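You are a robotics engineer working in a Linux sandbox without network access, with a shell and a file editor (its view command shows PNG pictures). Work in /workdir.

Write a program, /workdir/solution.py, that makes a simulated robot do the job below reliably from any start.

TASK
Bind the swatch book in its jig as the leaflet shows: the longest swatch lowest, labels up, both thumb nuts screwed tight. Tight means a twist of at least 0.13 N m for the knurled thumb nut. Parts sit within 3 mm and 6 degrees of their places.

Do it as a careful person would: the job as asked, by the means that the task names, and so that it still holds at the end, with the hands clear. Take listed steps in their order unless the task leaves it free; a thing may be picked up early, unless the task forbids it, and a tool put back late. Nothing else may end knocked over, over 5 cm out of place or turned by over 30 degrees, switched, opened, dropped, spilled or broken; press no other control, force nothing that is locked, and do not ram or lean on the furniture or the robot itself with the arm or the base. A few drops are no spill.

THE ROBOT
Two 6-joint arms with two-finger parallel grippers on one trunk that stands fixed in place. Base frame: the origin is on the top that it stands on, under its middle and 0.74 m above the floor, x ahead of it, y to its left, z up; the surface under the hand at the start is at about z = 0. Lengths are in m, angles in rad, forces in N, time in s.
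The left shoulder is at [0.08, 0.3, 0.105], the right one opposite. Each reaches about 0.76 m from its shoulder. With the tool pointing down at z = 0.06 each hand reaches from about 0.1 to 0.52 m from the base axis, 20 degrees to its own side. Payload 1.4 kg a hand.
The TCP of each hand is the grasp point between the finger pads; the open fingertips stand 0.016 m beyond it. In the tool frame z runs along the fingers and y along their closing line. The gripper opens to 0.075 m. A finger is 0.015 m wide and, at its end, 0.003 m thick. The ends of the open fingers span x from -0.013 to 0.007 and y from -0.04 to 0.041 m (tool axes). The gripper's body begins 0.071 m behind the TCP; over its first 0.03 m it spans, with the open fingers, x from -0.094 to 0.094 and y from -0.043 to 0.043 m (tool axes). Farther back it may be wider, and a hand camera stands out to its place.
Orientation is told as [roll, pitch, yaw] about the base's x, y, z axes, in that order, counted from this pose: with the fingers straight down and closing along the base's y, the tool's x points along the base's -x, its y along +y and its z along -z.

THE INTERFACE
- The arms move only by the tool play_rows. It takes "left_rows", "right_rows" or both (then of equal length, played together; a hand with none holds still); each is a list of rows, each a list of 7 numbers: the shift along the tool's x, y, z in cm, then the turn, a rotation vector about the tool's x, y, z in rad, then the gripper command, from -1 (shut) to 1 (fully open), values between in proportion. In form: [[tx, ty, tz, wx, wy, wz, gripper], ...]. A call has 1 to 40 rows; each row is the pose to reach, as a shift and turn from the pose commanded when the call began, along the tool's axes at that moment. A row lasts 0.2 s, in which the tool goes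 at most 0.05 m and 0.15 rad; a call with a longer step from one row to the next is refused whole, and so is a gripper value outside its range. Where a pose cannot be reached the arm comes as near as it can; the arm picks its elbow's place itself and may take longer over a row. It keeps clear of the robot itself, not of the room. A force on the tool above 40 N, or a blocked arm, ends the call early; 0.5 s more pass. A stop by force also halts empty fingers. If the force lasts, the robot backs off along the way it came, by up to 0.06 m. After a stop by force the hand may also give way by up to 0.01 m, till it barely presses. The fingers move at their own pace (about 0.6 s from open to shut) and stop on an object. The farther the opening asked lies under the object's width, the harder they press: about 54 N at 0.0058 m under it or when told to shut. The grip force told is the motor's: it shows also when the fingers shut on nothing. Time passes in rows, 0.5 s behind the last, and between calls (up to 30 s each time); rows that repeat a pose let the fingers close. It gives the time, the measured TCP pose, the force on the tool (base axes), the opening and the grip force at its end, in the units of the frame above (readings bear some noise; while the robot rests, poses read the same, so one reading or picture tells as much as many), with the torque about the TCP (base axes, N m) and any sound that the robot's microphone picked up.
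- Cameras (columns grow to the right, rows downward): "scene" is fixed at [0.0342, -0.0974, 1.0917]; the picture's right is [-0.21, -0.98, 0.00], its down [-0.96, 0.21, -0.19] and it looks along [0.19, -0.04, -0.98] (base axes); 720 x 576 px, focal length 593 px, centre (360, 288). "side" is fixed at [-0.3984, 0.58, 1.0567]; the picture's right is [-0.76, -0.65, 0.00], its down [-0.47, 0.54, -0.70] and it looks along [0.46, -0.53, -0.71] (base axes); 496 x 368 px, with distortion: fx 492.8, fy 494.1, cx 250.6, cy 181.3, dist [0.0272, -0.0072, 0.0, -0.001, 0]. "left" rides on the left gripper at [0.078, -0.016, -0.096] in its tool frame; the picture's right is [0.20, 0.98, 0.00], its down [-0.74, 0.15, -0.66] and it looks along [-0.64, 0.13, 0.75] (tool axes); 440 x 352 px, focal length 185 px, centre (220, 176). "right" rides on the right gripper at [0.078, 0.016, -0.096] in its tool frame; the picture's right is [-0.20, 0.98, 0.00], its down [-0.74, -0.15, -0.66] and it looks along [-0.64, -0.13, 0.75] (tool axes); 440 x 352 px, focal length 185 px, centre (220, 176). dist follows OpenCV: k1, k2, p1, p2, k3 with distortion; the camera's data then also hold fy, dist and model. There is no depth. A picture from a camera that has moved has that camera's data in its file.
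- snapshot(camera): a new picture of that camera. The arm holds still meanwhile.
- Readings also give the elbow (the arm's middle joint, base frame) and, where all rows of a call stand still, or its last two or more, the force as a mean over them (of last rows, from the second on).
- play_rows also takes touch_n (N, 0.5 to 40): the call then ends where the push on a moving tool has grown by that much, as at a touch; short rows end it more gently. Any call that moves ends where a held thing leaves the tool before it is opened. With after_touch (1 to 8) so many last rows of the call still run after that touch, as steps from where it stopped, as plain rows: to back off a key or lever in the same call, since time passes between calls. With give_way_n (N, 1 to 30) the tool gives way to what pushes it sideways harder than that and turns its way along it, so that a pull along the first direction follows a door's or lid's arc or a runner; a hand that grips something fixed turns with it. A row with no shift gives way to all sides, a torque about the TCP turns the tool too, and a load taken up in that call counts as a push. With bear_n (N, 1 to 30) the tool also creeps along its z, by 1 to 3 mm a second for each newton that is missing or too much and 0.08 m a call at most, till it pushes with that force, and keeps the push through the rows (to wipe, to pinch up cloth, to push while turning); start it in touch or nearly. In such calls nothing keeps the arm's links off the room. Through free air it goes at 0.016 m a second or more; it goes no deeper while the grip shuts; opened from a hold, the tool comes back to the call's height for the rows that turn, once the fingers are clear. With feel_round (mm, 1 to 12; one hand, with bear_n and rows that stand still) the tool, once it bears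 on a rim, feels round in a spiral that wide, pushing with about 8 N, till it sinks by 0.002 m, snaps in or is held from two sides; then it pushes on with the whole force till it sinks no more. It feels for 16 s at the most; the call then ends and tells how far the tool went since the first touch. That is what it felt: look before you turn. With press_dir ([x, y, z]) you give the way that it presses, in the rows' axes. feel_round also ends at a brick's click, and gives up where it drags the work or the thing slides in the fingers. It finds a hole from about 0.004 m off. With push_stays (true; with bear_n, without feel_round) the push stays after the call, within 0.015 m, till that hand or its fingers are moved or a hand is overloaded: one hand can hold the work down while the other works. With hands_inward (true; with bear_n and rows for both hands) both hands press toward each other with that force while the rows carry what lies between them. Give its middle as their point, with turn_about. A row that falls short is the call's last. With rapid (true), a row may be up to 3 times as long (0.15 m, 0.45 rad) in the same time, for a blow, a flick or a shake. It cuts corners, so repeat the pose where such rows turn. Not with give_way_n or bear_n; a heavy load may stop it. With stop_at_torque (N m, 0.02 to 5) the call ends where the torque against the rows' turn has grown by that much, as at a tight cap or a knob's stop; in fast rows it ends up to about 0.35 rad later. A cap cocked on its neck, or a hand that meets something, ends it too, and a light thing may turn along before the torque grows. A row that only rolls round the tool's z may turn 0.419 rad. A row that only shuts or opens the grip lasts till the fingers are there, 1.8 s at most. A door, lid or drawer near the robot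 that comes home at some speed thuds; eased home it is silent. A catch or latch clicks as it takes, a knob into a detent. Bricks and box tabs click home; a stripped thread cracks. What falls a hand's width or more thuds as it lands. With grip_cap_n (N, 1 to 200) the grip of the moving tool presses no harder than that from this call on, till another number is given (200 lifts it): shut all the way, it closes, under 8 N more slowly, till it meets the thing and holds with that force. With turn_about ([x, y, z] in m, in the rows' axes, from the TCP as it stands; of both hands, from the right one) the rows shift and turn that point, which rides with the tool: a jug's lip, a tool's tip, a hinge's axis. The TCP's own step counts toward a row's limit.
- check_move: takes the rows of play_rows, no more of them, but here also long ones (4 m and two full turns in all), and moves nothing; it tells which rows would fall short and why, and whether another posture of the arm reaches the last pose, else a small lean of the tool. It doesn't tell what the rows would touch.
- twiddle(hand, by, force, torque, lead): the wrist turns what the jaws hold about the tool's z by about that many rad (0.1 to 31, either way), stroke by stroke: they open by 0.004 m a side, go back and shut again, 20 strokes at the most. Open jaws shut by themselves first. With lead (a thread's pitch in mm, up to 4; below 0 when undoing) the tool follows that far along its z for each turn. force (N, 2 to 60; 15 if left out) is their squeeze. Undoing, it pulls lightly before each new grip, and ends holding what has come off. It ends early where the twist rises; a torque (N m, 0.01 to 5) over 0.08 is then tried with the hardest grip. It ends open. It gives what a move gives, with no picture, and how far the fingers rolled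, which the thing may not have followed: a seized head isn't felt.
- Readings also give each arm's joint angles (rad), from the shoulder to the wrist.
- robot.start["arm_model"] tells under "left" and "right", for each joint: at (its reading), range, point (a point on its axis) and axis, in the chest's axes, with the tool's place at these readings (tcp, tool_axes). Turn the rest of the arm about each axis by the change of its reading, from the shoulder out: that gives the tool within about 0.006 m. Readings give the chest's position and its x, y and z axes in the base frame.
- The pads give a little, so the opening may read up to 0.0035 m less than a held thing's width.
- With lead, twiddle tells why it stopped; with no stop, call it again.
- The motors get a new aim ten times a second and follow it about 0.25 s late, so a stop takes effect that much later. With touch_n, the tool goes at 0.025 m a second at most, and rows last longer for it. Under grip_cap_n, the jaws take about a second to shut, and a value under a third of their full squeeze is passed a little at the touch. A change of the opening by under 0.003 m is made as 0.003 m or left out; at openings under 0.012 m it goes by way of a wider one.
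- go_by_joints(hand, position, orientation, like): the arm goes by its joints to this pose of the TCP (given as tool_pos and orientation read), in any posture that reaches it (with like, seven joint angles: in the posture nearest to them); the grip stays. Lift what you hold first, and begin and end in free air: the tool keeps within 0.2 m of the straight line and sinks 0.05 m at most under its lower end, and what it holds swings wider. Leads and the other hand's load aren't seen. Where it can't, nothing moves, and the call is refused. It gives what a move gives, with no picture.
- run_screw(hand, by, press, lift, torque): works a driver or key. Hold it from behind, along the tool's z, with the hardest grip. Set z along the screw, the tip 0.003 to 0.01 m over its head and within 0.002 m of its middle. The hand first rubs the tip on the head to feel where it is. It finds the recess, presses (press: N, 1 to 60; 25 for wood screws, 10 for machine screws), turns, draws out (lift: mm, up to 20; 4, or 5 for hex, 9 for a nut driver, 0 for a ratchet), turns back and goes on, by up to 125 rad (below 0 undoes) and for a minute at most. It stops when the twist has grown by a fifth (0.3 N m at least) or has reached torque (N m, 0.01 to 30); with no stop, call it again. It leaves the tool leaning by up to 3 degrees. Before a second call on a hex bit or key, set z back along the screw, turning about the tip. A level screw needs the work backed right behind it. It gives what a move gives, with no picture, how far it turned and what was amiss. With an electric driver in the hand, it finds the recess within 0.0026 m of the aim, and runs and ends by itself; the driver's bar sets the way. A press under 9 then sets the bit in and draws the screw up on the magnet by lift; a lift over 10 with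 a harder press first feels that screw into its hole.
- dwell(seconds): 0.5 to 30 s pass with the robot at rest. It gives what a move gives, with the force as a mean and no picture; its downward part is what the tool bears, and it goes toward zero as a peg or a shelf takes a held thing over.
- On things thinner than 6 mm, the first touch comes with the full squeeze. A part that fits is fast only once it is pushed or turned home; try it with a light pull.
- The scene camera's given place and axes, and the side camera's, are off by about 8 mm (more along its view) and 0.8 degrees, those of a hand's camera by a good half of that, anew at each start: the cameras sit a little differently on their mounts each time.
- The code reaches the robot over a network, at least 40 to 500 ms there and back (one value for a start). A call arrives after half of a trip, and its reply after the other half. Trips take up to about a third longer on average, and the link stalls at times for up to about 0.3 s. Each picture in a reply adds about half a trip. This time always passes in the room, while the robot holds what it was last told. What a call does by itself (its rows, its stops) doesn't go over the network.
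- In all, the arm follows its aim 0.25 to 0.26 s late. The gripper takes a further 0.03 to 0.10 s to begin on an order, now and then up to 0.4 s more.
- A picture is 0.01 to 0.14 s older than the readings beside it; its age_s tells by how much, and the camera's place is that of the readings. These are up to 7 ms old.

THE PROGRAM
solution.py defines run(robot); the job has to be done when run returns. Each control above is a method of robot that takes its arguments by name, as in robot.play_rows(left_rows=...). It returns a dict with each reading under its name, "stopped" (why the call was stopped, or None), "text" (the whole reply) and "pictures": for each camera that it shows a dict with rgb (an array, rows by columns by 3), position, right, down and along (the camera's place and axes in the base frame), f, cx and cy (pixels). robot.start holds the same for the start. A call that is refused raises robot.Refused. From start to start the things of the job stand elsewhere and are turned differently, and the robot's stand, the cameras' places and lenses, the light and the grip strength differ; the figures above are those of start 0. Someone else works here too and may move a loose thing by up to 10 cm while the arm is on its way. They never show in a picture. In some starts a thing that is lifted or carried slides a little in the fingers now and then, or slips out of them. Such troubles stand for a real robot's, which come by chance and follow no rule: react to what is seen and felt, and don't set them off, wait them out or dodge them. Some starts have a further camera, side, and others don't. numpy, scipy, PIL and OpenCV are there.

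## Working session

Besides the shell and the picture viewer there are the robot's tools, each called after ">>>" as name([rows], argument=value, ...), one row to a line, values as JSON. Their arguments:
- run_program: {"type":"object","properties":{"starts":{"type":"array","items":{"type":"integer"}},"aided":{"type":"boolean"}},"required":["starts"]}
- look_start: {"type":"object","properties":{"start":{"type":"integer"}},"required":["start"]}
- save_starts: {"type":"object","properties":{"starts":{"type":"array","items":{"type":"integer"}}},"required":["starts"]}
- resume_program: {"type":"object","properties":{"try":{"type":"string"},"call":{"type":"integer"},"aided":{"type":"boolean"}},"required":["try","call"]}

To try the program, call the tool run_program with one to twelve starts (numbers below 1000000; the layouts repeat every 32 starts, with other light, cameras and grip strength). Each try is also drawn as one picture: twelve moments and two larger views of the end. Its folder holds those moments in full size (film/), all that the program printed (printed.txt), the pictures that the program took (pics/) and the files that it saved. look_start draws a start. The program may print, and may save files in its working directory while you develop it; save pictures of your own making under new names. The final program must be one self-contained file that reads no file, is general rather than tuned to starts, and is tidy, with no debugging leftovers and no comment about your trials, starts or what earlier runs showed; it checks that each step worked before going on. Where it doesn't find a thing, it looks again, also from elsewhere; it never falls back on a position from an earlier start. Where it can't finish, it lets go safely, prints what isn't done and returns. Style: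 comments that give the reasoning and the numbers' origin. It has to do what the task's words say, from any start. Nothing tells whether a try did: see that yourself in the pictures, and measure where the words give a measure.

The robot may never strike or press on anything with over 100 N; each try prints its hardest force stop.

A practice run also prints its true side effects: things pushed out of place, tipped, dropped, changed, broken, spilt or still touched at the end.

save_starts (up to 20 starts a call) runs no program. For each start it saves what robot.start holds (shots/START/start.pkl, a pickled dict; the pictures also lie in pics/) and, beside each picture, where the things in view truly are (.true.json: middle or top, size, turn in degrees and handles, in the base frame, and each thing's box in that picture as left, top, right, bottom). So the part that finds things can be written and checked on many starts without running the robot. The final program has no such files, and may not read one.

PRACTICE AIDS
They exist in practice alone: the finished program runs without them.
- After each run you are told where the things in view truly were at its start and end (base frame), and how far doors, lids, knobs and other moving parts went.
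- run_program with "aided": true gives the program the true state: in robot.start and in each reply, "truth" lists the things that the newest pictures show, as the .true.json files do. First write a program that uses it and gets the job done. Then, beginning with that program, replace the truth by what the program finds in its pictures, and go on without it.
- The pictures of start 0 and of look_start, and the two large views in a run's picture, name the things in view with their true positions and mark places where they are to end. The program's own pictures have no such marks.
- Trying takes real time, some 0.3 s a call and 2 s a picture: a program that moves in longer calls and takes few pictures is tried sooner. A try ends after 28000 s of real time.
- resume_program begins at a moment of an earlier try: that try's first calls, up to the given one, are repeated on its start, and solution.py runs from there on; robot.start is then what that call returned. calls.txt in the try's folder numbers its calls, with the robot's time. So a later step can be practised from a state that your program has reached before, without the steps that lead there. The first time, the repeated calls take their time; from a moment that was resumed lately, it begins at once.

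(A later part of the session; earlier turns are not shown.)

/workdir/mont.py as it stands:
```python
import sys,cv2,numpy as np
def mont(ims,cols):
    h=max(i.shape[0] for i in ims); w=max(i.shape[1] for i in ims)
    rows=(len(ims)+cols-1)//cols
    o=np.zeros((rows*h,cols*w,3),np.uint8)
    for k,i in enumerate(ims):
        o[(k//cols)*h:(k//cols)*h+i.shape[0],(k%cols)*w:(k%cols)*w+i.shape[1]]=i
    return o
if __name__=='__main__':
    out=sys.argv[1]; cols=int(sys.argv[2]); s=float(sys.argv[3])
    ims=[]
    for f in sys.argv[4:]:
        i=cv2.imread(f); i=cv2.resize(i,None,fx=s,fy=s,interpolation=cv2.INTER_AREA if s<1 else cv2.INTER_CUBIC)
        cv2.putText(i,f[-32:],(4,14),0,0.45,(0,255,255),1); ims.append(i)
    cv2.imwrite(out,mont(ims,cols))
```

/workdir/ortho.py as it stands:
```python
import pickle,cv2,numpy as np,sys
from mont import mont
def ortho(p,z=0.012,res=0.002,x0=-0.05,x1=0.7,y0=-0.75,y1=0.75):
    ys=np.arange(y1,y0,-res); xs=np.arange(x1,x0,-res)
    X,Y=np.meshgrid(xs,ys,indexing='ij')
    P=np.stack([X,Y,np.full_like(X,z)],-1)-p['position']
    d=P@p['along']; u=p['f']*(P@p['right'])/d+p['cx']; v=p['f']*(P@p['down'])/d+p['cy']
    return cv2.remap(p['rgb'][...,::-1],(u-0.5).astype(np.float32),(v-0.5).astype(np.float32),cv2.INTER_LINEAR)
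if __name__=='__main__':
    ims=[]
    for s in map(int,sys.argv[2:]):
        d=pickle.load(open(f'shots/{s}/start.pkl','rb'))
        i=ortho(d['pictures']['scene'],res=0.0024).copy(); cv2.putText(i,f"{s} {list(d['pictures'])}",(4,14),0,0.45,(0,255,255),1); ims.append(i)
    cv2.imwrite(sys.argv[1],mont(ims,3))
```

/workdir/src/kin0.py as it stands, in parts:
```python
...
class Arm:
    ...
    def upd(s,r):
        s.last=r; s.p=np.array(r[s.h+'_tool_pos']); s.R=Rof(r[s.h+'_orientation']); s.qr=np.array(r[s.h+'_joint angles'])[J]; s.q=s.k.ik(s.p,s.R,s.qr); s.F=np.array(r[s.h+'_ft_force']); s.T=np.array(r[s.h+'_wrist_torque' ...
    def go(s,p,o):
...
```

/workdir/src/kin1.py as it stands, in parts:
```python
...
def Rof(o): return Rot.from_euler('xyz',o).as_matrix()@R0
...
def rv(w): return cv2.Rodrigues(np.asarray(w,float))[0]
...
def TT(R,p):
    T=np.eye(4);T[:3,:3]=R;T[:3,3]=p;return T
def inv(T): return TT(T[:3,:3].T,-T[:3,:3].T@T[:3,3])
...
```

View /workdir/v/a.png

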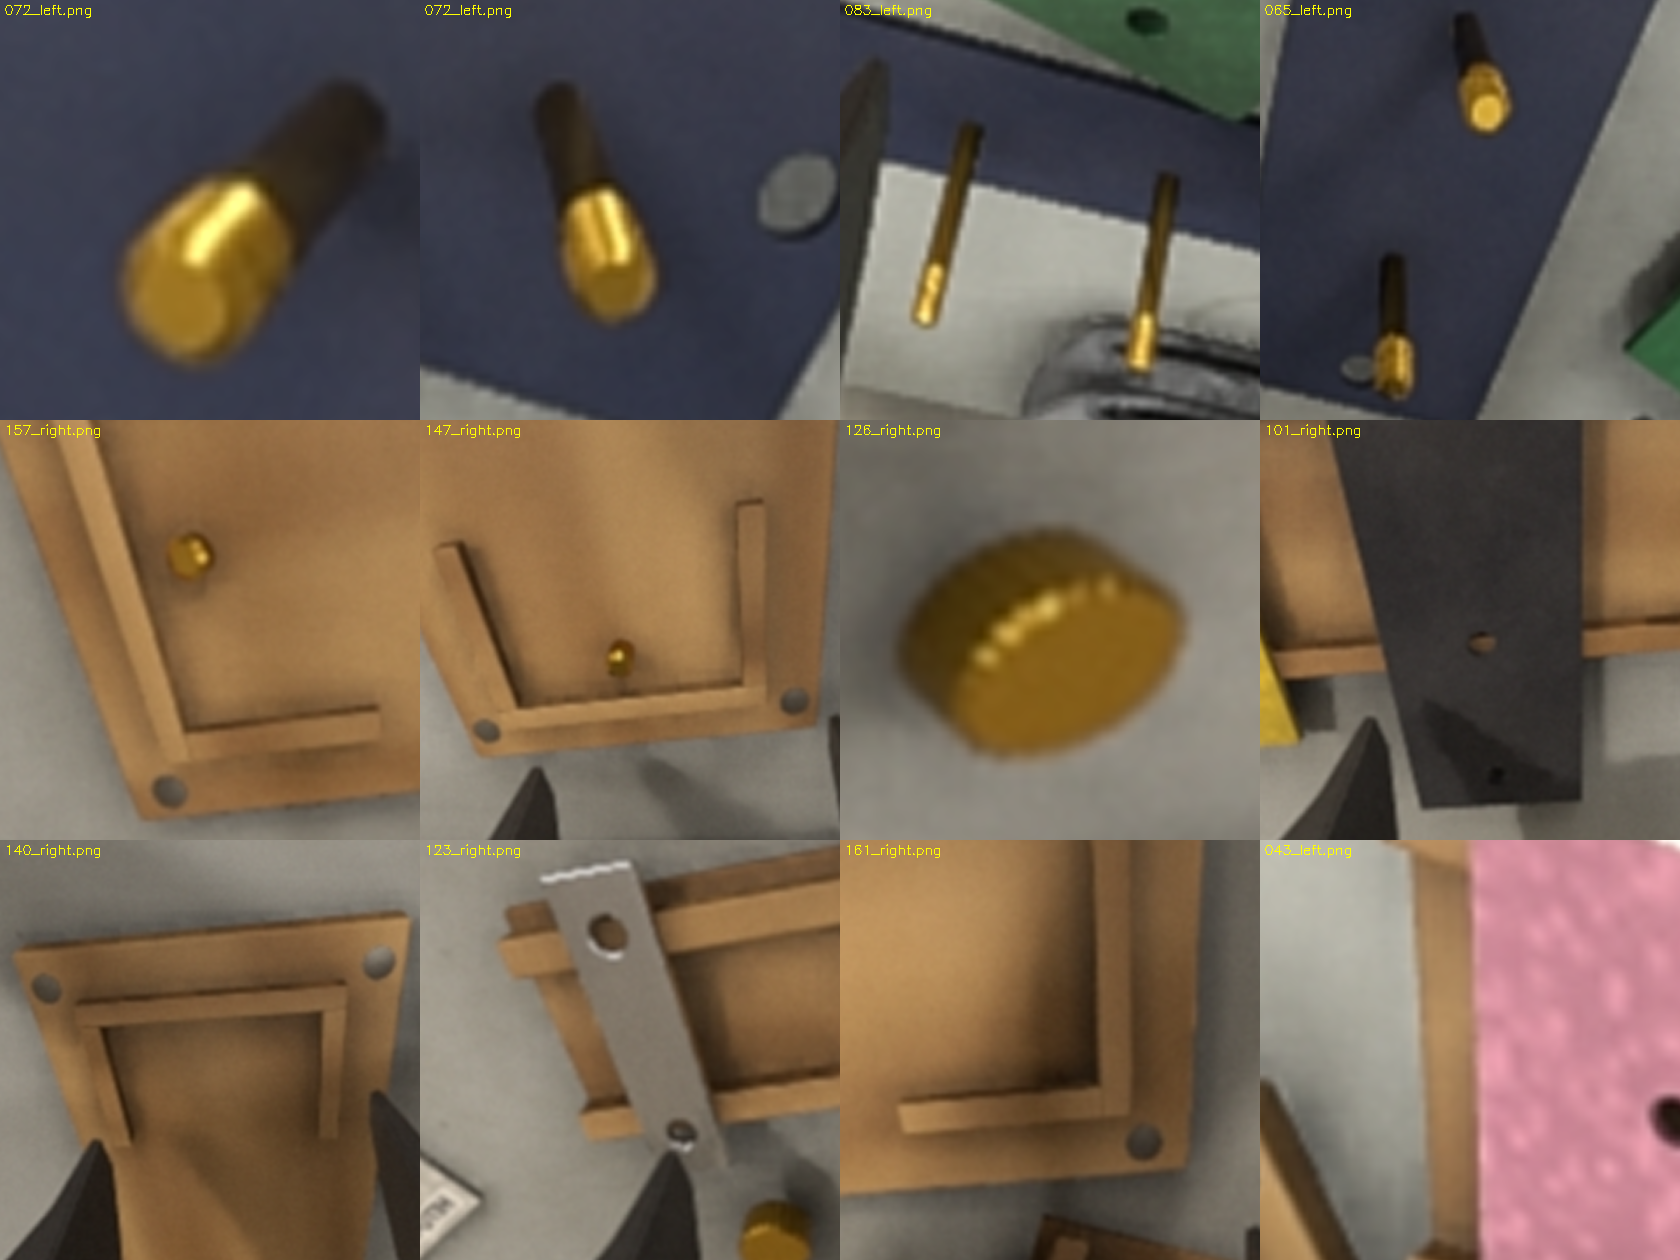

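```bash
cd /workdir; cat > /tmp/t.py <<'E'
exec(open('src/kin1.py').read())
from ortho import ortho
log=pickle.load(open('runs/008_start0/log.pkl','rb'))
p=log[0]['pic']
o=ortho(p,z=0.008,res=0.0005,x0=0.13,x1=0.47,y0=-0.38,y1=0.32)
for x in np.arange(0.14,0.47,0.02):
    v=int((0.47-x)/0.0005); cv2.line(o,(0,v),(12,v),(0,255,255),1); cv2.putText(o,f'{x:.2f}',(14,v+4),0,0.4,(0,255,255),1)
for y in np.arange(-0.36,0.32,0.02):
    u=int((0.32-y)/0.0005); cv2.line(o,(u,0),(u,12),(0,255,255),1); cv2.putText(o,f'{y:.2f}',(u-14,24),0,0.33,(0,255,255),1)
cv2.imwrite('v/a.png',o)
# hand-eye as given
np.set_printoptions(precision=4,suppress=True,linewidth=200)
for e in log[2::12]:
    h=e['h'];r=e['read'];T=TT(Rof(r[h+'_orientation']),r[h+'_tool_pos']);p=e['pic']
    C=TT(np.array([p['right'],p['down'],p['along']]).T,p['position']); print(h,(inv(T)@C)[:3].ravel())
for s in (1,2,3):
    r=pickle.load(open(f'shots/{s}/start.pkl','rb'))
    for h in ('left','right'):
        T=TT(Rof(r[h+'_orientation']),r[h+'_tool_pos']);p=r['pictures'][h]
        C=TT(np.array([p['right'],p['down'],p['along']]).T,p['position']); print(s,h,(inv(T)@C)[:3].ravel())
E
python3 /tmp/t.py 2>&1 | tail -20; PYTHONPATH=. python3 /tmp/t.py; python3 mont.py v/b.png 6 0.7 shots/{1,2,3,4,5,6,7,8,9}/pics/000_{left,right}.png
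```

```text
left [ 0.2025 -0.7391 -0.6424  0.0781  0.9793  0.1526  0.1331 -0.0165 -0.0004 -0.6561  0.7547 -0.0967]
left [ 0.2022 -0.7385 -0.6431  0.0778  0.9793  0.1528  0.1324 -0.0166  0.0006 -0.6567  0.7543 -0.097 ]
right [-0.2038 -0.7383 -0.6428  0.078   0.979  -0.1543 -0.1335  0.0155 -0.0006 -0.6566  0.7543 -0.0964]
right [-0.2031 -0.7383 -0.6433  0.0779  0.9792 -0.1525 -0.1341  0.0156  0.0009 -0.6571  0.7538 -0.0964]
right [-0.2026 -0.7394 -0.6421  0.0779  0.9793 -0.1527 -0.1331  0.0157  0.0003 -0.6557  0.7549 -0.0964]
1 left [ 0.1996 -0.7399 -0.6424  0.0783  0.9799  0.1505  0.1314 -0.0161 -0.0005 -0.6556  0.755  -0.097 ]
1 right [-0.205  -0.739  -0.6418  0.0786  0.9788 -0.1535 -0.1359  0.0155  0.0019 -0.656   0.7547 -0.0963]
2 left [ 0.2028 -0.74   -0.6413  0.0785  0.9792  0.1531  0.133  -0.0163 -0.0002 -0.655   0.7557 -0.0968]
2 right [-0.2037 -0.7397 -0.6414  0.0773  0.9791 -0.1534 -0.134   0.0157  0.0007 -0.6552  0.7555 -0.0962]
3 left [ 0.2025 -0.7379 -0.6437  0.0785  0.9793  0.1531  0.1326 -0.0164  0.0007 -0.6572  0.7536 -0.0965]
3 right [-0.2013 -0.7388 -0.6432  0.0777  0.9796 -0.1523 -0.1317  0.016  -0.0006 -0.6566  0.7543 -0.0964]Traceback (most recent call last):
  File "/tmp/t.py", line 1, in <module>
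    exec(open('src/kin1.py').read())
    ~~~~^^^^^^^^^^^^^^^^^^^^^^^^^^^^
  File "<string>", line 1, in <module>
ModuleNotFoundError: No module named 'cv2'
```

View /workdir/v/a.png

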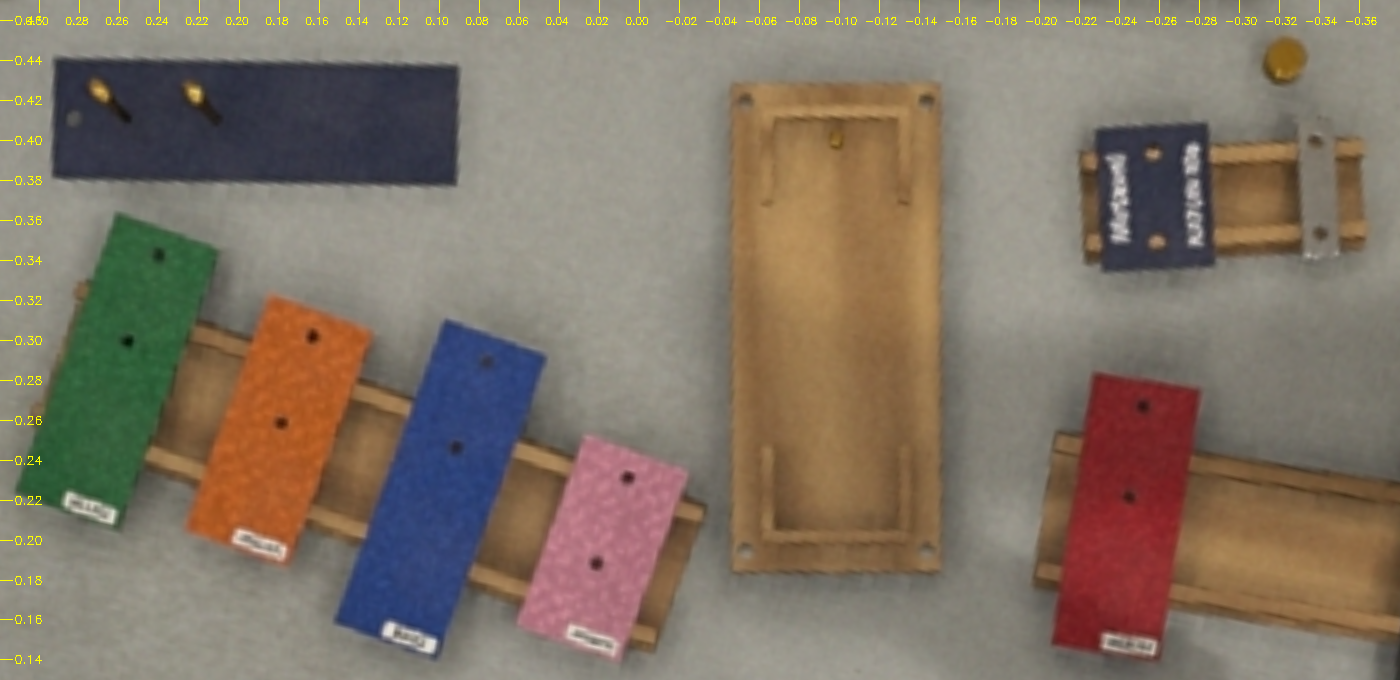

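View /workdir/v/b.png

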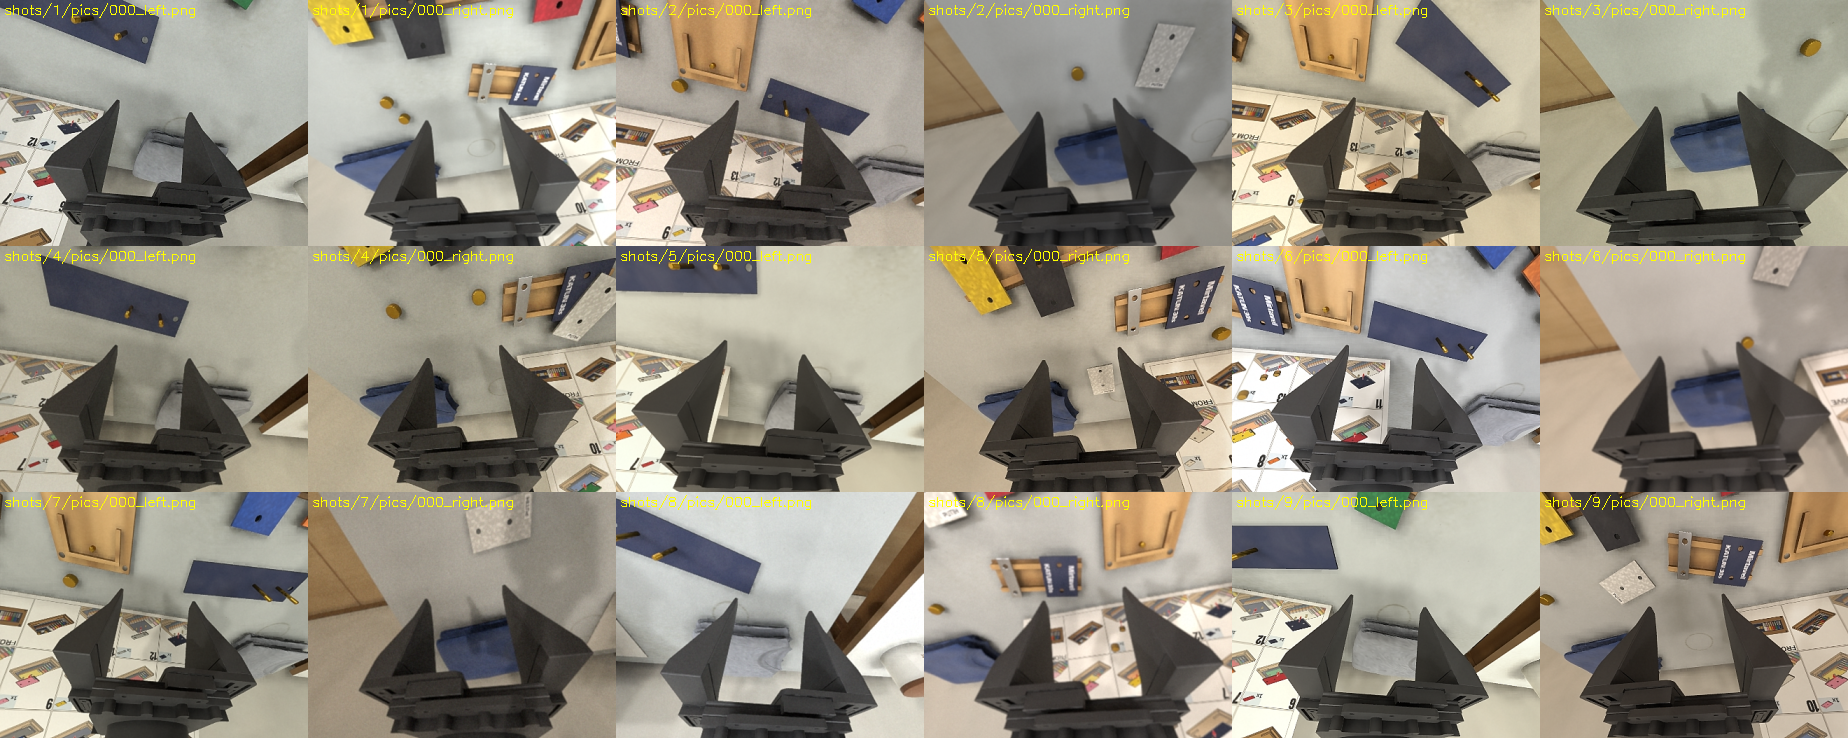

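```bash
cd /workdir; cat > ba.py <<'E'
exec(open('src/kin1.py').read())
import sys
from scipy.optimize import least_squares
from scipy.sparse import lil_matrix
from mont import mont
np.set_printoptions(precision=2,suppress=True,linewidth=200)
log=[e for e in pickle.load(open('runs/008_start0/log.pkl','rb')) if e['tag']=='v']
S=dict(s=46,r=3.5,e=35,eb=58,ph=48.5,pr=3.7,tb=3,jl=244,jw=104,jt=6,sx=113,sy=45,sr=4,fi=103,fw=31.5,fo=108,fwo=37,fl=61,fh=12,he=35.5,hr=3.5,sr2=3.5,nr=9.7,nh=13,bias=0,pin=94,pinh=16,pinr=2,tip=50,tipr=1.7,jl2=244)
SN=list(S)
LEN=dict(black=172,blue=160,green=148,red=136,orange=124,yellow=112,pink=100,white=88)
COL=dict(black=(50,48,48),blue=(45,70,140),green=(50,110,60),red=(150,45,50),orange=(205,105,45),yellow=(190,155,35),pink=(205,125,145),board=(55,58,82),header=(60,60,85),jig=(170,120,65))
obj={}
for t in log[0]['truth']+log[-1]['truth']+log[27]['truth']:
    n=t['name'].split()[0]; c=np.array(t['centre'])*1e3; y=np.radians(t['yaw']+90)
    if n in LEN:
        o=LEN[n]/2-35; obj[n]=[c[0]+o*cos(y),c[1]+o*sin(y),y]
    if n=='back': obj['board']=[c[0]+43*cos(y),c[1]+43*sin(y),y]
    if n=='header': obj[n]=[c[0],c[1],y]
    if n=='binding' and 'strip' in t['name']: obj['strip']=[c[0],c[1],y]
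    if n=='knurled' and c[0]<500: obj['nut']=[c[0],c[1],0]
obj['jig']=[302,-97,0]
ON=list(obj); O0=np.array([obj[n] for n in ON])
def seg(a,b,z0,z1,n,mode='sil'):
    a=np.array(a,float);b=np.array(b,float); t=(np.arange(n)+.5)/n*0.94+0.03; P=a+(b-a)*t[:,None]; d=(b-a)/np.linalg.norm(b-a)
    return np.c_[P,np.full(n,z0),np.full(n,z1),np.tile([d[1],-d[0]],(n,1)),np.full(n,{'sil':0,'top':1,'free':2}[mode])]
def rect(x0,x1,y0,y1,z0,z1,nl,nw,mode='sil'):
    return np.vstack([seg((x0,y0),(x1,y0),z0,z1,nl,mode),seg((x1,y0),(x1,y1),z0,z1,nw,mode),seg((x1,y1),(x0,y1),z0,z1,nl,mode),seg((x0,y1),(x0,y0),z0,z1,nw,mode)])
def circ(x,y,r,z0,z1,n,sg=1,mode='top'):
    a=np.arange(n)*2*pi/n; return np.c_[x+r*np.cos(a),y+r*np.sin(a),np.full(n,z0),np.full(n,z1),sg*np.cos(a),sg*np.sin(a),np.full(n,{'sil':0,'top':1,'free':2}[mode])]
def model(n,s):
    h=s['s']/2
    if n in LEN:
        z=0 if n=='white' else 12
        m=[rect(s['e']-LEN[n],s['e'],-27,27,z,z+4,24,10,'free')]
        if n not in('black','blue'): m+=[circ(h,0,s['r'],z,z+4,12,-1),circ(-h,0,s['r'],z,z+4,12,-1)]
    elif n=='board': m=[rect(s['eb']-202,s['eb'],-30,30,0,s['tb'],30,10),circ(s['ph'],0,s['pr'],0,s['tb'],12,-1,'free'),circ(h,0,s['tipr'],s['tip'],s['tip'],8),circ(-h,0,s['tipr'],s['tip'],s['tip'],8)]
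    elif n=='header': m=[rect(s['he']-71,s['he'],-28,28,12,15,12,10),circ(h,0,s['hr'],12,15,12,-1,'free'),circ(-h,0,s['hr'],12,15,12,-1,'free')]
    elif n=='strip': m=[rect(-34,34,-9,9,12,16,12,4,'free'),circ(h,0,s['sr2'],12,16,12,-1),circ(-h,0,s['sr2'],12,16,12,-1)]
    elif n=='nut': m=[circ(0,0,s['nr'],0,s['nh'],24,1,'sil')]
    elif n=='jig':
        m=[rect(-s['jl2']/2,s['jl']/2,-s['jw']/2,s['jw']/2,0,s['jt'],30,14)]+[circ(a*s['sx'],b*s['sy'],s['sr'],s['jt'],s['jt']+0.3,10) for a in(1,-1) for b in (1,-1)]
        for a in (1,-1):
            P=np.array([(s['fl'],-s['fwo']),(s['fo'],-s['fwo']),(s['fo'],s['fwo']),(s['fl'],s['fwo']),(s['fl'],s['fw']),(s['fi'],s['fw']),(s['fi'],-s['fw']),(s['fl'],-s['fw'])])*a
            m+=[seg(P[i],P[(i+1)%8],s['jt'],s['fh'],k,'top') for i,k in enumerate((6,8,6,2,6,8,6,2))]
    return np.vstack(m)
def world(n,s,o):
    m=model(n,s); c,sn=cos(o[2]),sin(o[2]); R=np.array([[c,-sn],[sn,c]])
    return m[:,:2]@R.T+o[:2],m[:,2],m[:,3],m[:,4:6]@R.T,m[:,6]
def allw(s,O):
    W=[world(n,s,o) for n,o in zip(ON,O)]
    return [np.concatenate([w[i] for w in W]) for i in range(5)]+[np.concatenate([np.full(len(w[0]),k) for k,w in enumerate(W)])]
def proj(C,X,f=185.1):
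    Y=(X-C[:3,3])@C[:3,:3]; return np.c_[f*Y[:,0]/np.maximum(Y[:,2],1)+219.5,f*Y[:,1]/np.maximum(Y[:,2],1)+175.5],Y[:,2]
def cam(C0,d): return TT(rv(d[3:]/200)@C0[:3,:3],C0[:3,3]+d[:3])
masks={}
for h in('left','right'):
    m=np.percentile([e['pic']['rgb'].max(2) for e in log if e['h']==h],85,axis=0)<100
    n,l=cv2.connectedComponents(m.astype(np.uint8)); masks[h]=cv2.dilate((l==l[330,220]).astype(np.uint8),np.ones((11,11)))
for e in log:
    p=e['pic']; e['C0']=TT(Rot.from_matrix(np.array([p['right'],p['down'],p['along']]).T).as_matrix(),np.array(p['position'])*1e3); e['im']=p['rgb'].astype(np.float32)
def samp(im,u): 
    u=u.astype(np.float32); return cv2.remap(im,u[...,0].reshape(len(u),-1),u[...,1].reshape(len(u),-1),cv2.INTER_LINEAR,borderMode=cv2.BORDER_REPLICATE).reshape(u.shape[:-1]+im.shape[2:])
def pts(C,W):
    P,z0,z1,N,mode,oid=W; face=((C[:2,3]-P)*N).sum(1)>0
    z=np.where(face&(mode==0),z0,z1); X=np.c_[P,z]; u,d=proj(C,X); u2,_=proj(C,X+np.c_[-N[:,1],N[:,0],0*z]*0.2); u3,_=proj(C,X+np.c_[N,0*z]*0.2)
    t=u2-u; t/=np.linalg.norm(t,axis=1)[:,None]+1e-9; n=np.c_[t[:,1],-t[:,0]]; n*=np.sign(((u3-u)*n).sum(1))[:,None]
    ok=(d>30)&(d<330)&(u[:,0]>4)&(u[:,0]<435)&(u[:,1]>4)&(u[:,1]<347)&~(face&(mode==2))
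    return u,n,ok,face
def measure(e,C,W,K):
    u,n,ok,face=pts(C,W); ok[ok]&=masks[e['h']][u[ok,1].astype(int),u[ok,0].astype(int)]==0
    i=np.where(ok)[0]; u=u[i];n=n[i]; k=np.arange(-K-1,K+1.01,0.5); t=np.c_[-n[:,1],n[:,0]]
    pr=sum(samp(e['im'],u[:,None]+k[None,:,None]*n[:,None]+j*t[:,None]) for j in(-.7,0,.7))/3
    g=np.linalg.norm(pr[:,4:]-pr[:,:-4],axis=2); kk=k[2:-2]; b=np.argmax(g*np.exp(-.5*(kk/K)**2),1); 
    for _ in range(2):
        b=np.clip(b,1,len(kk)-2); r=np.arange(len(b)); b=b+np.argmax(np.c_[g[r,b-1],g[r,b],g[r,b+1]],1)-1
    good=(b>0)&(b<len(kk)-1); b=np.clip(b,1,len(kk)-2); a0,a1,a2=g[r,b-1],g[r,b],g[r,b+1]
    off=kk[b]+0.25*(a0-a2)/np.minimum(a0-2*a1+a2,-1e-3); good&=(a1>18)&(a1>=a0)&(a1>=a2)
    lum=(pr[r,b+4]-pr[r,b]).sum(1)/(pr[r,b+4]+pr[r,b]).sum(1)
    return dict(i=i[good],m=(u+off[:,None]*n)[good],n=n[good],face=face[i][good],lum=lum[good])
def resid(C,W,m,bias):
    P,z0,z1,N,mode,oid=W; i=m['i']; z=np.where(m['face']&(mode[i]==0),z0[i],z1[i]); u,_=proj(C,np.c_[P[i],z]); return ((u-m['m'])*m['n']).sum(1)+bias*m['lum']
def coarse(e,W,d0):
    P,z0,z1,N,mode,oid=W; sel=np.array([ON[k] in COL for k in oid])&(mode!=1); col=np.array([COL[ON[k]] for k in oid[sel]],float)
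    Xi=np.c_[P-N*4,z1][sel];Xo=np.c_[P+N*5,z0][sel]; im=cv2.GaussianBlur(e['im'],(0,0),1.5); best=(-1,None)
    def score(d):
        C=cam(e['C0'],d); ui,di=proj(C,Xi);uo,_=proj(C,Xo); ok=(di>30)&(di<330)&(ui>0).all(1)&(ui<[439,351]).all(1); ok[ok]&=masks[e['h']][ui[ok,1].astype(int),ui[ok,0].astype(int)]==0
        f=lambda u:np.exp(-(((np.log(samp(im,u[ok][:,None])[:,0]+10)-np.log(col[ok]+10))@np.array([[.6,1,0],[.6,-1,1],[.6,0,-1]])*[.8,4,4])**2).sum(1)/2)
        return (f(ui)-f(uo)).sum()
    rng=np.random.default_rng(0); d=d0.copy(); s=score(d)
    for it in range(1200):
        d2=d+rng.normal(size=6)*rng.choice([1,2,4,8]); s2=score(d2)-0.003*(d2**2).sum()
        if s2>s: d,s=d2,s2
    return d
if __name__=='__main__':
  try: x=pickle.load(open('ba.pkl','rb'))['x']; sched=[2,2,1.5]
  except: 
    W=allw(S,O0); D=np.array([coarse(e,W,np.zeros(6)) for e in log]); x=np.r_[[S[k] for k in SN],(O0*[1,1,100]).ravel(),D.ravel()]; sched=[6,5,4,3,2.5,2,2]
  x0=np.r_[[S[k] for k in SN],(O0*[1,1,100]).ravel(),np.zeros(6*len(log))]; ns=len(SN);no=ns+O0.size
  sig=np.r_[np.full(ns,2.),np.tile([.5,.5,.7],len(ON)),np.full(6*len(log),30.)]; sig[ns+3*ON.index('jig'):][:3]=10
  def unp(x): return dict(zip(SN,x[:ns])),x[ns:no].reshape(-1,3)/[1,1,100],x[no:].reshape(-1,6)
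  for K in sched:
    s,O,D=unp(x); W=allw(s,O); Ms=[measure(e,cam(e['C0'],d),W,K) for e,d in zip(log,D)]
    def F(x):
        s,O,D=unp(x); W=allw(s,O); return [resid(cam(e['C0'],d),W,m,s['bias']) for e,d,m in zip(log,D,Ms)]
    for it in range(3):
        rs=F(x); r=np.concatenate(rs); Jm=np.zeros((len(r),len(x))); vi=np.concatenate([np.full(len(a),k) for k,a in enumerate(rs)])
        for j in range(no):
            y=x.copy();y[j]+=.01; Jm[:,j]=(np.concatenate(F(y))-r)/.01
        for j in range(6):
            y=x.copy();y[no+j::6]+=.01; Jm[np.arange(len(r)),no+j+6*vi]=(np.concatenate(F(y))-r)/.01
        w=1/(1+(r/(K/5))**2)/.5**2; sg=sig.copy()
        if K>3: sg[:ns]=.05
        H=Jm.T@(Jm*w[:,None])+np.diag(1/sg**2); x=x-np.linalg.solve(H,Jm.T@(w*r)+(x-x0)/sg**2)
    print(K,len(r),np.median(np.abs(r)))
  s,O,D=unp(x); print({k:round(float(v),2) for k,v in s.items()}); print(dict(zip(ON,np.round(O-O0,2).tolist())))
  cov=np.sqrt(np.diag(np.linalg.inv(H)))[no:].reshape(-1,6)
  ims=[];out=[]
  for e,d,a,c in zip(log,D,rs,cov):
    C=cam(e['C0'],d); print(e['h'][0],np.array(e['read'][e['h']+'_tool_pos'])*1e3,np.array(e['read'][e['h']+'_orientation']),d[:3],np.degrees(d[3:]/200),len(a),round(np.median(np.abs(a)),2),round(c.max(),2))
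    out.append(dict(h=e['h'],read=e['read'],C=C,C0=e['C0'],qc=e['qc'],q=e['q'],sd=c))
    im=cv2.resize(e['pic']['rgb'][...,::-1],None,fx=2,fy=2); u,n,ok,_=pts(C,W)
    for p in u[ok]: cv2.circle(im,(int(p[0]*2+1),int(p[1]*2+1)),1,(0,255,0),-1)
    ims.append(im[:450])
  pickle.dump(dict(x=x,out=out),open('ba.pkl','wb')); pickle.dump(ims,open('/tmp/ims.pkl','wb'))
E
rm -f ba.pkl; time python3 ba.py
```

```text
Traceback (most recent call last):
  File "/workdir/ba.py", line 95, in <module>
    try: x=pickle.load(open('ba.pkl','rb'))['x']; sched=[2,2,1.5]
                       ~~~~^^^^^^^^^^^^^^^
FileNotFoundError: [Errno 2] No such file or directory: 'ba.pkl'

During handling of the above exception, another exception occurred:

Traceback (most recent call last):
  File "/workdir/ba.py", line 97, in <module>
    W=allw(S,O0); D=np.array([coarse(e,W,np.zeros(6)) for e in log]); x=np.r_[[S[k] for k in SN],(O0*[1,1,100]).ravel(),D.ravel()]; sched=[6,5,4,3,2.5,2,2]
                              ~~~~~~^^^^^^^^^^^^^^^^^
  File "/workdir/ba.py", line 89, in coarse
    rng=np.random.default_rng(0); d=d0.copy(); s=score(d)
                                                 ~~~~~^^^
  File "/workdir/ba.py", line 88, in score
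    return (f(ui)-f(uo)).sum()
            ~^^^^
  File "/workdir/ba.py", line 87, in <lambda>
    f=lambda u:np.exp(-(((np.log(samp(im,u[ok][:,None])[:,0]+10)-np.log(col[ok]+10))@np.array([[.6,1,0],[.6,-1,1],[.6,0,-1]])*[.8,4,4])**2).sum(1)/2)
                                 ~~~~^^^^^^^^^^^^^^^^^^
  File "/workdir/ba.py", line 62, in samp
    u=u.astype(np.float32); return cv2.remap(im,u[...,0].reshape(len(u),-1),u[...,1].reshape(len(u),-1),cv2.INTER_LINEAR,borderMode=cv2.BORDER_REPLICATE).reshape(u.shape[:-1]+im.shape[2:])
                                                ~~~~~~~~~~~~~~~~^^^^^^^^^^^
ValueError: cannot reshape array of size 0 into shape (0,newaxis)

real	0m18.524s
user	0m17.463s
sys	0m1.122s
```

```bash
cd /workdir; sed -i 's/^        f=lambda u:np.exp/        if ok.sum()<3: return -1\n        f=lambda u:np.exp/' ba.py; time python3 ba.py; python3 -c "
import pickle,cv2
from mont import mont
i=pickle.load(open('/tmp/ims.pkl','rb')); cv2.imwrite('v/a.png',cv2.resize(mont(i,5),None,fx=.44,fy=.44,interpolation=cv2.INTER_AREA))"
```

```text
6 9246 0.4265310916982084
5 9393 0.2935341058099992
4 9387 0.24668708275305956
3 9289 0.1783616527580248
2.5 9234 0.14844630200943468
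2 9139 0.13043643691071916
2 9133 0.1267474484548477
{'s': 45.08, 'r': 3.52, 'e': 35.49, 'eb': 59.37, 'ph': 49.27, 'pr': 4.03, 'tb': 3.63, 'jl': 240.83, 'jw': 102.84, 'jt': 10.07, 'sx': 111.14, 'sy': 45.12, 'sr': 4.16, 'fi': 102.07, 'fw': 31.13, 'fo': 107.65, 'fwo': 36.66, 'fl': 60.22, 'fh': 15.85, 'he': 34.82, 'hr': 2.86, 'sr2': 3.64, 'nr': 9.62, 'nh': 12.28, 'bias': -0.78, 'pin': 94.0, 'pinh': 16.0, 'pinr': 2.0, 'tip': 49.41, 'tipr': 2.26, 'jl2': 241.41}
{'board': [0.68, -1.1, -0.0], 'black': [-0.26, -0.15, 0.0], 'blue': [-0.45, 0.79, -0.0], 'green': [-0.1, 0.55, -0.0], 'red': [-0.41, 0.18, 0.01], 'orange': [-0.34, 0.75, -0.0], 'yellow': [-0.44, -0.56, 0.0], 'pink': [-0.73, 0.95, -0.0], 'white': [0.79, 0.08, 0.0], 'header': [0.6, -0.5, -0.0], 'strip': [-0.24, -0.33, -0.0], 'nut': [0.88, -0.57, 0.0], 'jig': [-0.75, -2.78, -0.0]}
l [307.  246.7 104. ] [-0.02 -0.03 -0.01] [ 0.81 -5.59  3.83] [-0.97 -1.53  4.58] 188 0.09 0.45
l [306.  246.5  96.9] [-0.01 -0.01 -0.98] [-9.3  -4.9   2.12] [-1.15 -1.48  4.82] 296 0.11 0.42
l [305.8 246.   99.2] [-0.02  0.01  0.98] [7.48 1.39 6.19] [-0.61 -1.43  4.3 ] 162 0.1 0.53
l [296.4 249.7  99.1] [-0.01 -0.    0.02] [ 1.17 -5.68  3.39] [-0.73 -1.51  4.74] 196 0.07 0.44
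l [298.9 249.3 102.1] [-0.01 -0.38 -0.01] [-1.43 -5.97  5.74] [-2.41 -1.3   4.1 ] 180 0.08 0.45
l [297.7 249.7  97.3] [ 0.27  0.   -0.  ] [ 1.55 -7.2  -0.25] [-1.2  -2.8   4.51] 184 0.09 0.37
l [299.6 252.5  98.4] [-0.28  0.03  0.01] [ 0.65 -3.55  5.21] [-0.17 -0.37  4.51] 274 0.09 0.39
l [250.  178.3 143.6] [-0.01  0.02 -0.01] [ 0.3  -6.95  3.34] [-1.01 -1.45  4.62] 268 0.11 0.41
l [248.9 178.4  65.4] [-0.01  0.   -0.01] [ 0.5  -6.47  3.93] [-1.03 -1.17  4.6 ] 200 0.08 0.3
l [218.8  80.   80.2] [-0.02 -0.01 -0.31] [-3.57 -8.29  3.25] [-1.27 -0.94  4.42] 337 0.11 0.26
l [278.6   0.5 102.6] [-0.02 -0.19 -0.01] [-0.86 -7.66  4.92] [-1.93 -0.53  4.48] 302 0.09 0.26
l [344.6  58.8 102.7] [ 0.02 -0.18 -0.49] [-5.06 -7.07  3.5 ] [-1.59 -0.67  4.65] 236 0.08 0.31
l [ 198.9 -100.3  103.6] [ 0.   -0.12 -1.19] [ 9.32 -4.4  10.24] [-1.08  7.31  4.07] 186 0.42 0.49
l [400.9 152.9  95.3] [-0.01  0.02 -1.55] [-12.68   0.24   2.17] [-1.04 -1.1   4.78] 224 0.11 0.36
l [403.6 170.9  68. ] [-0.03  0.02 -1.56] [-12.77  -0.91   2.22] [-0.97 -1.17  4.49] 262 0.19 0.31
l [403.  250.6  69.2] [ 0.03 -0.01  1.55] [7.9  7.15 5.78] [-0.09 -1.04  4.39] 169 0.14 0.43
l [440.1 253.8  83.1] [ 0.01 -0.02  0.02] [ 0.17 -3.94  1.97] [-0.69 -2.12  4.8 ] 79 0.06 0.58
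l [452.6 253.1  43.7] [0.01 0.02 0.01] [ 0.33 -4.18  2.06] [-0.6  -1.76  4.68] 66 0.05 0.77
l [461.1 252.2  91.4] [ 0.01 -0.01  0.01] [ 0.26 -4.39  1.6 ] [-0.65 -1.92  4.71] 66 0.05 0.57
l [329.3 239.3  88.2] [-0.01 -0.28 -0.01] [-0.39 -5.73  5.59] [-1.96 -1.21  4.29] 167 0.1 0.4
l [328.  240.2  47.8] [-0.01 -0.47 -0.01] [-1.38 -5.99  5.99] [-2.73 -1.19  3.83] 172 0.1 0.31
r [ 258.3 -423.1  100.8] [-0.01 -0.03 -0.02] [ 1.22 -9.11  3.67] [-0.37  1.23  5.19] 219 0.14 0.35
r [ 219.2 -407.8   50.1] [ 0.02  0.02 -0.12] [-0.37 -8.17  4.21] [-0.01  1.48  5.76] 184 0.13 0.33
r [ 249.8 -249.8   92.3] [0.01 0.02 0.01] [  1.68 -11.33   2.53] [-1.21  0.59  5.45] 295 0.14 0.26
r [ 256.2 -247.2   97.6] [ 0.   -0.01  0.98] [14.6  -6.5   3.67] [-1.24  0.35  5.24] 305 0.15 0.32
r [ 257.8 -246.7  100.3] [ 0.02 -0.   -0.98] [-11.37  -2.42  -0.78] [-1.5   0.85  5.73] 233 0.16 0.37
r [ 247.9 -249.9   97.8] [ 0.01  0.   -0.02] [  0.01 -13.46   5.58] [-0.58  0.53  5.26] 259 0.3 0.31
r [ 372.  -286.8   60. ] [ 0.01  0.02 -0.01] [ 0.12 -8.47  3.23] [-1.09  1.04  5.54] 217 0.12 0.39
r [ 389.6 -295.5   43.2] [ 0.01  0.03 -0.01] [ 0.06 -7.89  3.5 ] [-1.05  1.03  5.55] 186 0.11 0.44
r [ 419.8 -442.5   53.7] [-0.01 -0.03 -0.03] [ 15.51 -11.02   9.92] [1.   6.47 3.43] 76 0.26 1.98
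r [ 408.  -364.    99.1] [ 0.02 -0.01 -0.99] [-10.14  -1.61   0.25] [-1.01  1.38  5.29] 128 0.19 0.54
r [329.  -74.5 138.2] [ 0.01 -0.18 -0.01] [  0.03 -10.07  -0.3 ] [-2.88  0.31  5.3 ] 312 0.14 0.36
r [270.  -78.7 124.1] [-0.01 -0.02  0.01] [  3.01 -11.54  -0.09] [-2.25 -0.12  5.37] 409 0.14 0.25
r [222.2 -86.   47.1] [-0.04  0.01  0.01] [  2.32 -12.76   0.21] [-2.27 -0.04  5.4 ] 353 0.15 0.23
r [202.8 -85.6  37.4] [-0.04  0.01  0.01] [  2.55 -13.13   0.19] [-2.28 -0.21  5.42] 330 0.16 0.24
r [412.8 -81.3  43.8] [-0.   -0.03 -0.02] [  0.67 -10.85  -0.05] [-2.08 -0.16  5.2 ] 117 0.13 0.71
r [368.2 -79.5  75.4] [-0.01 -0.02  0.01] [-15.43 -27.9    1.17] [  3.41 -11.25   0.87] 82 0.59 1.05
r [305.3 -55.9  94.9] [-0.01  0.    1.55] [18.43  2.19  3.82] [-1.81 -0.12  5.45] 226 0.16 0.43
r [354.7 -35.5  51.4] [0.   0.03 1.56] [ 9.82 -3.29 -3.36] [ 1.39 -1.06  5.17] 141 0.31 0.64
r [200.4 -32.   48.6] [0.01 0.03 1.59] [18.28  1.15  4.28] [-1.83 -0.5   5.78] 183 0.15 0.31
r [233.3  82.5 104.4] [ 0.03 -0.19  0.02] [  0.35 -11.87  -2.38] [-3.07 -0.81  5.5 ] 357 0.12 0.26
r [296.  -77.4  98.1] [ 0.   -0.37 -0.01] [  0.01 -12.18  -0.82] [-3.86  0.14  4.9 ] 307 0.14 0.25
real	0m49.482s
user	0m48.284s
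sys	0m4.405s
```

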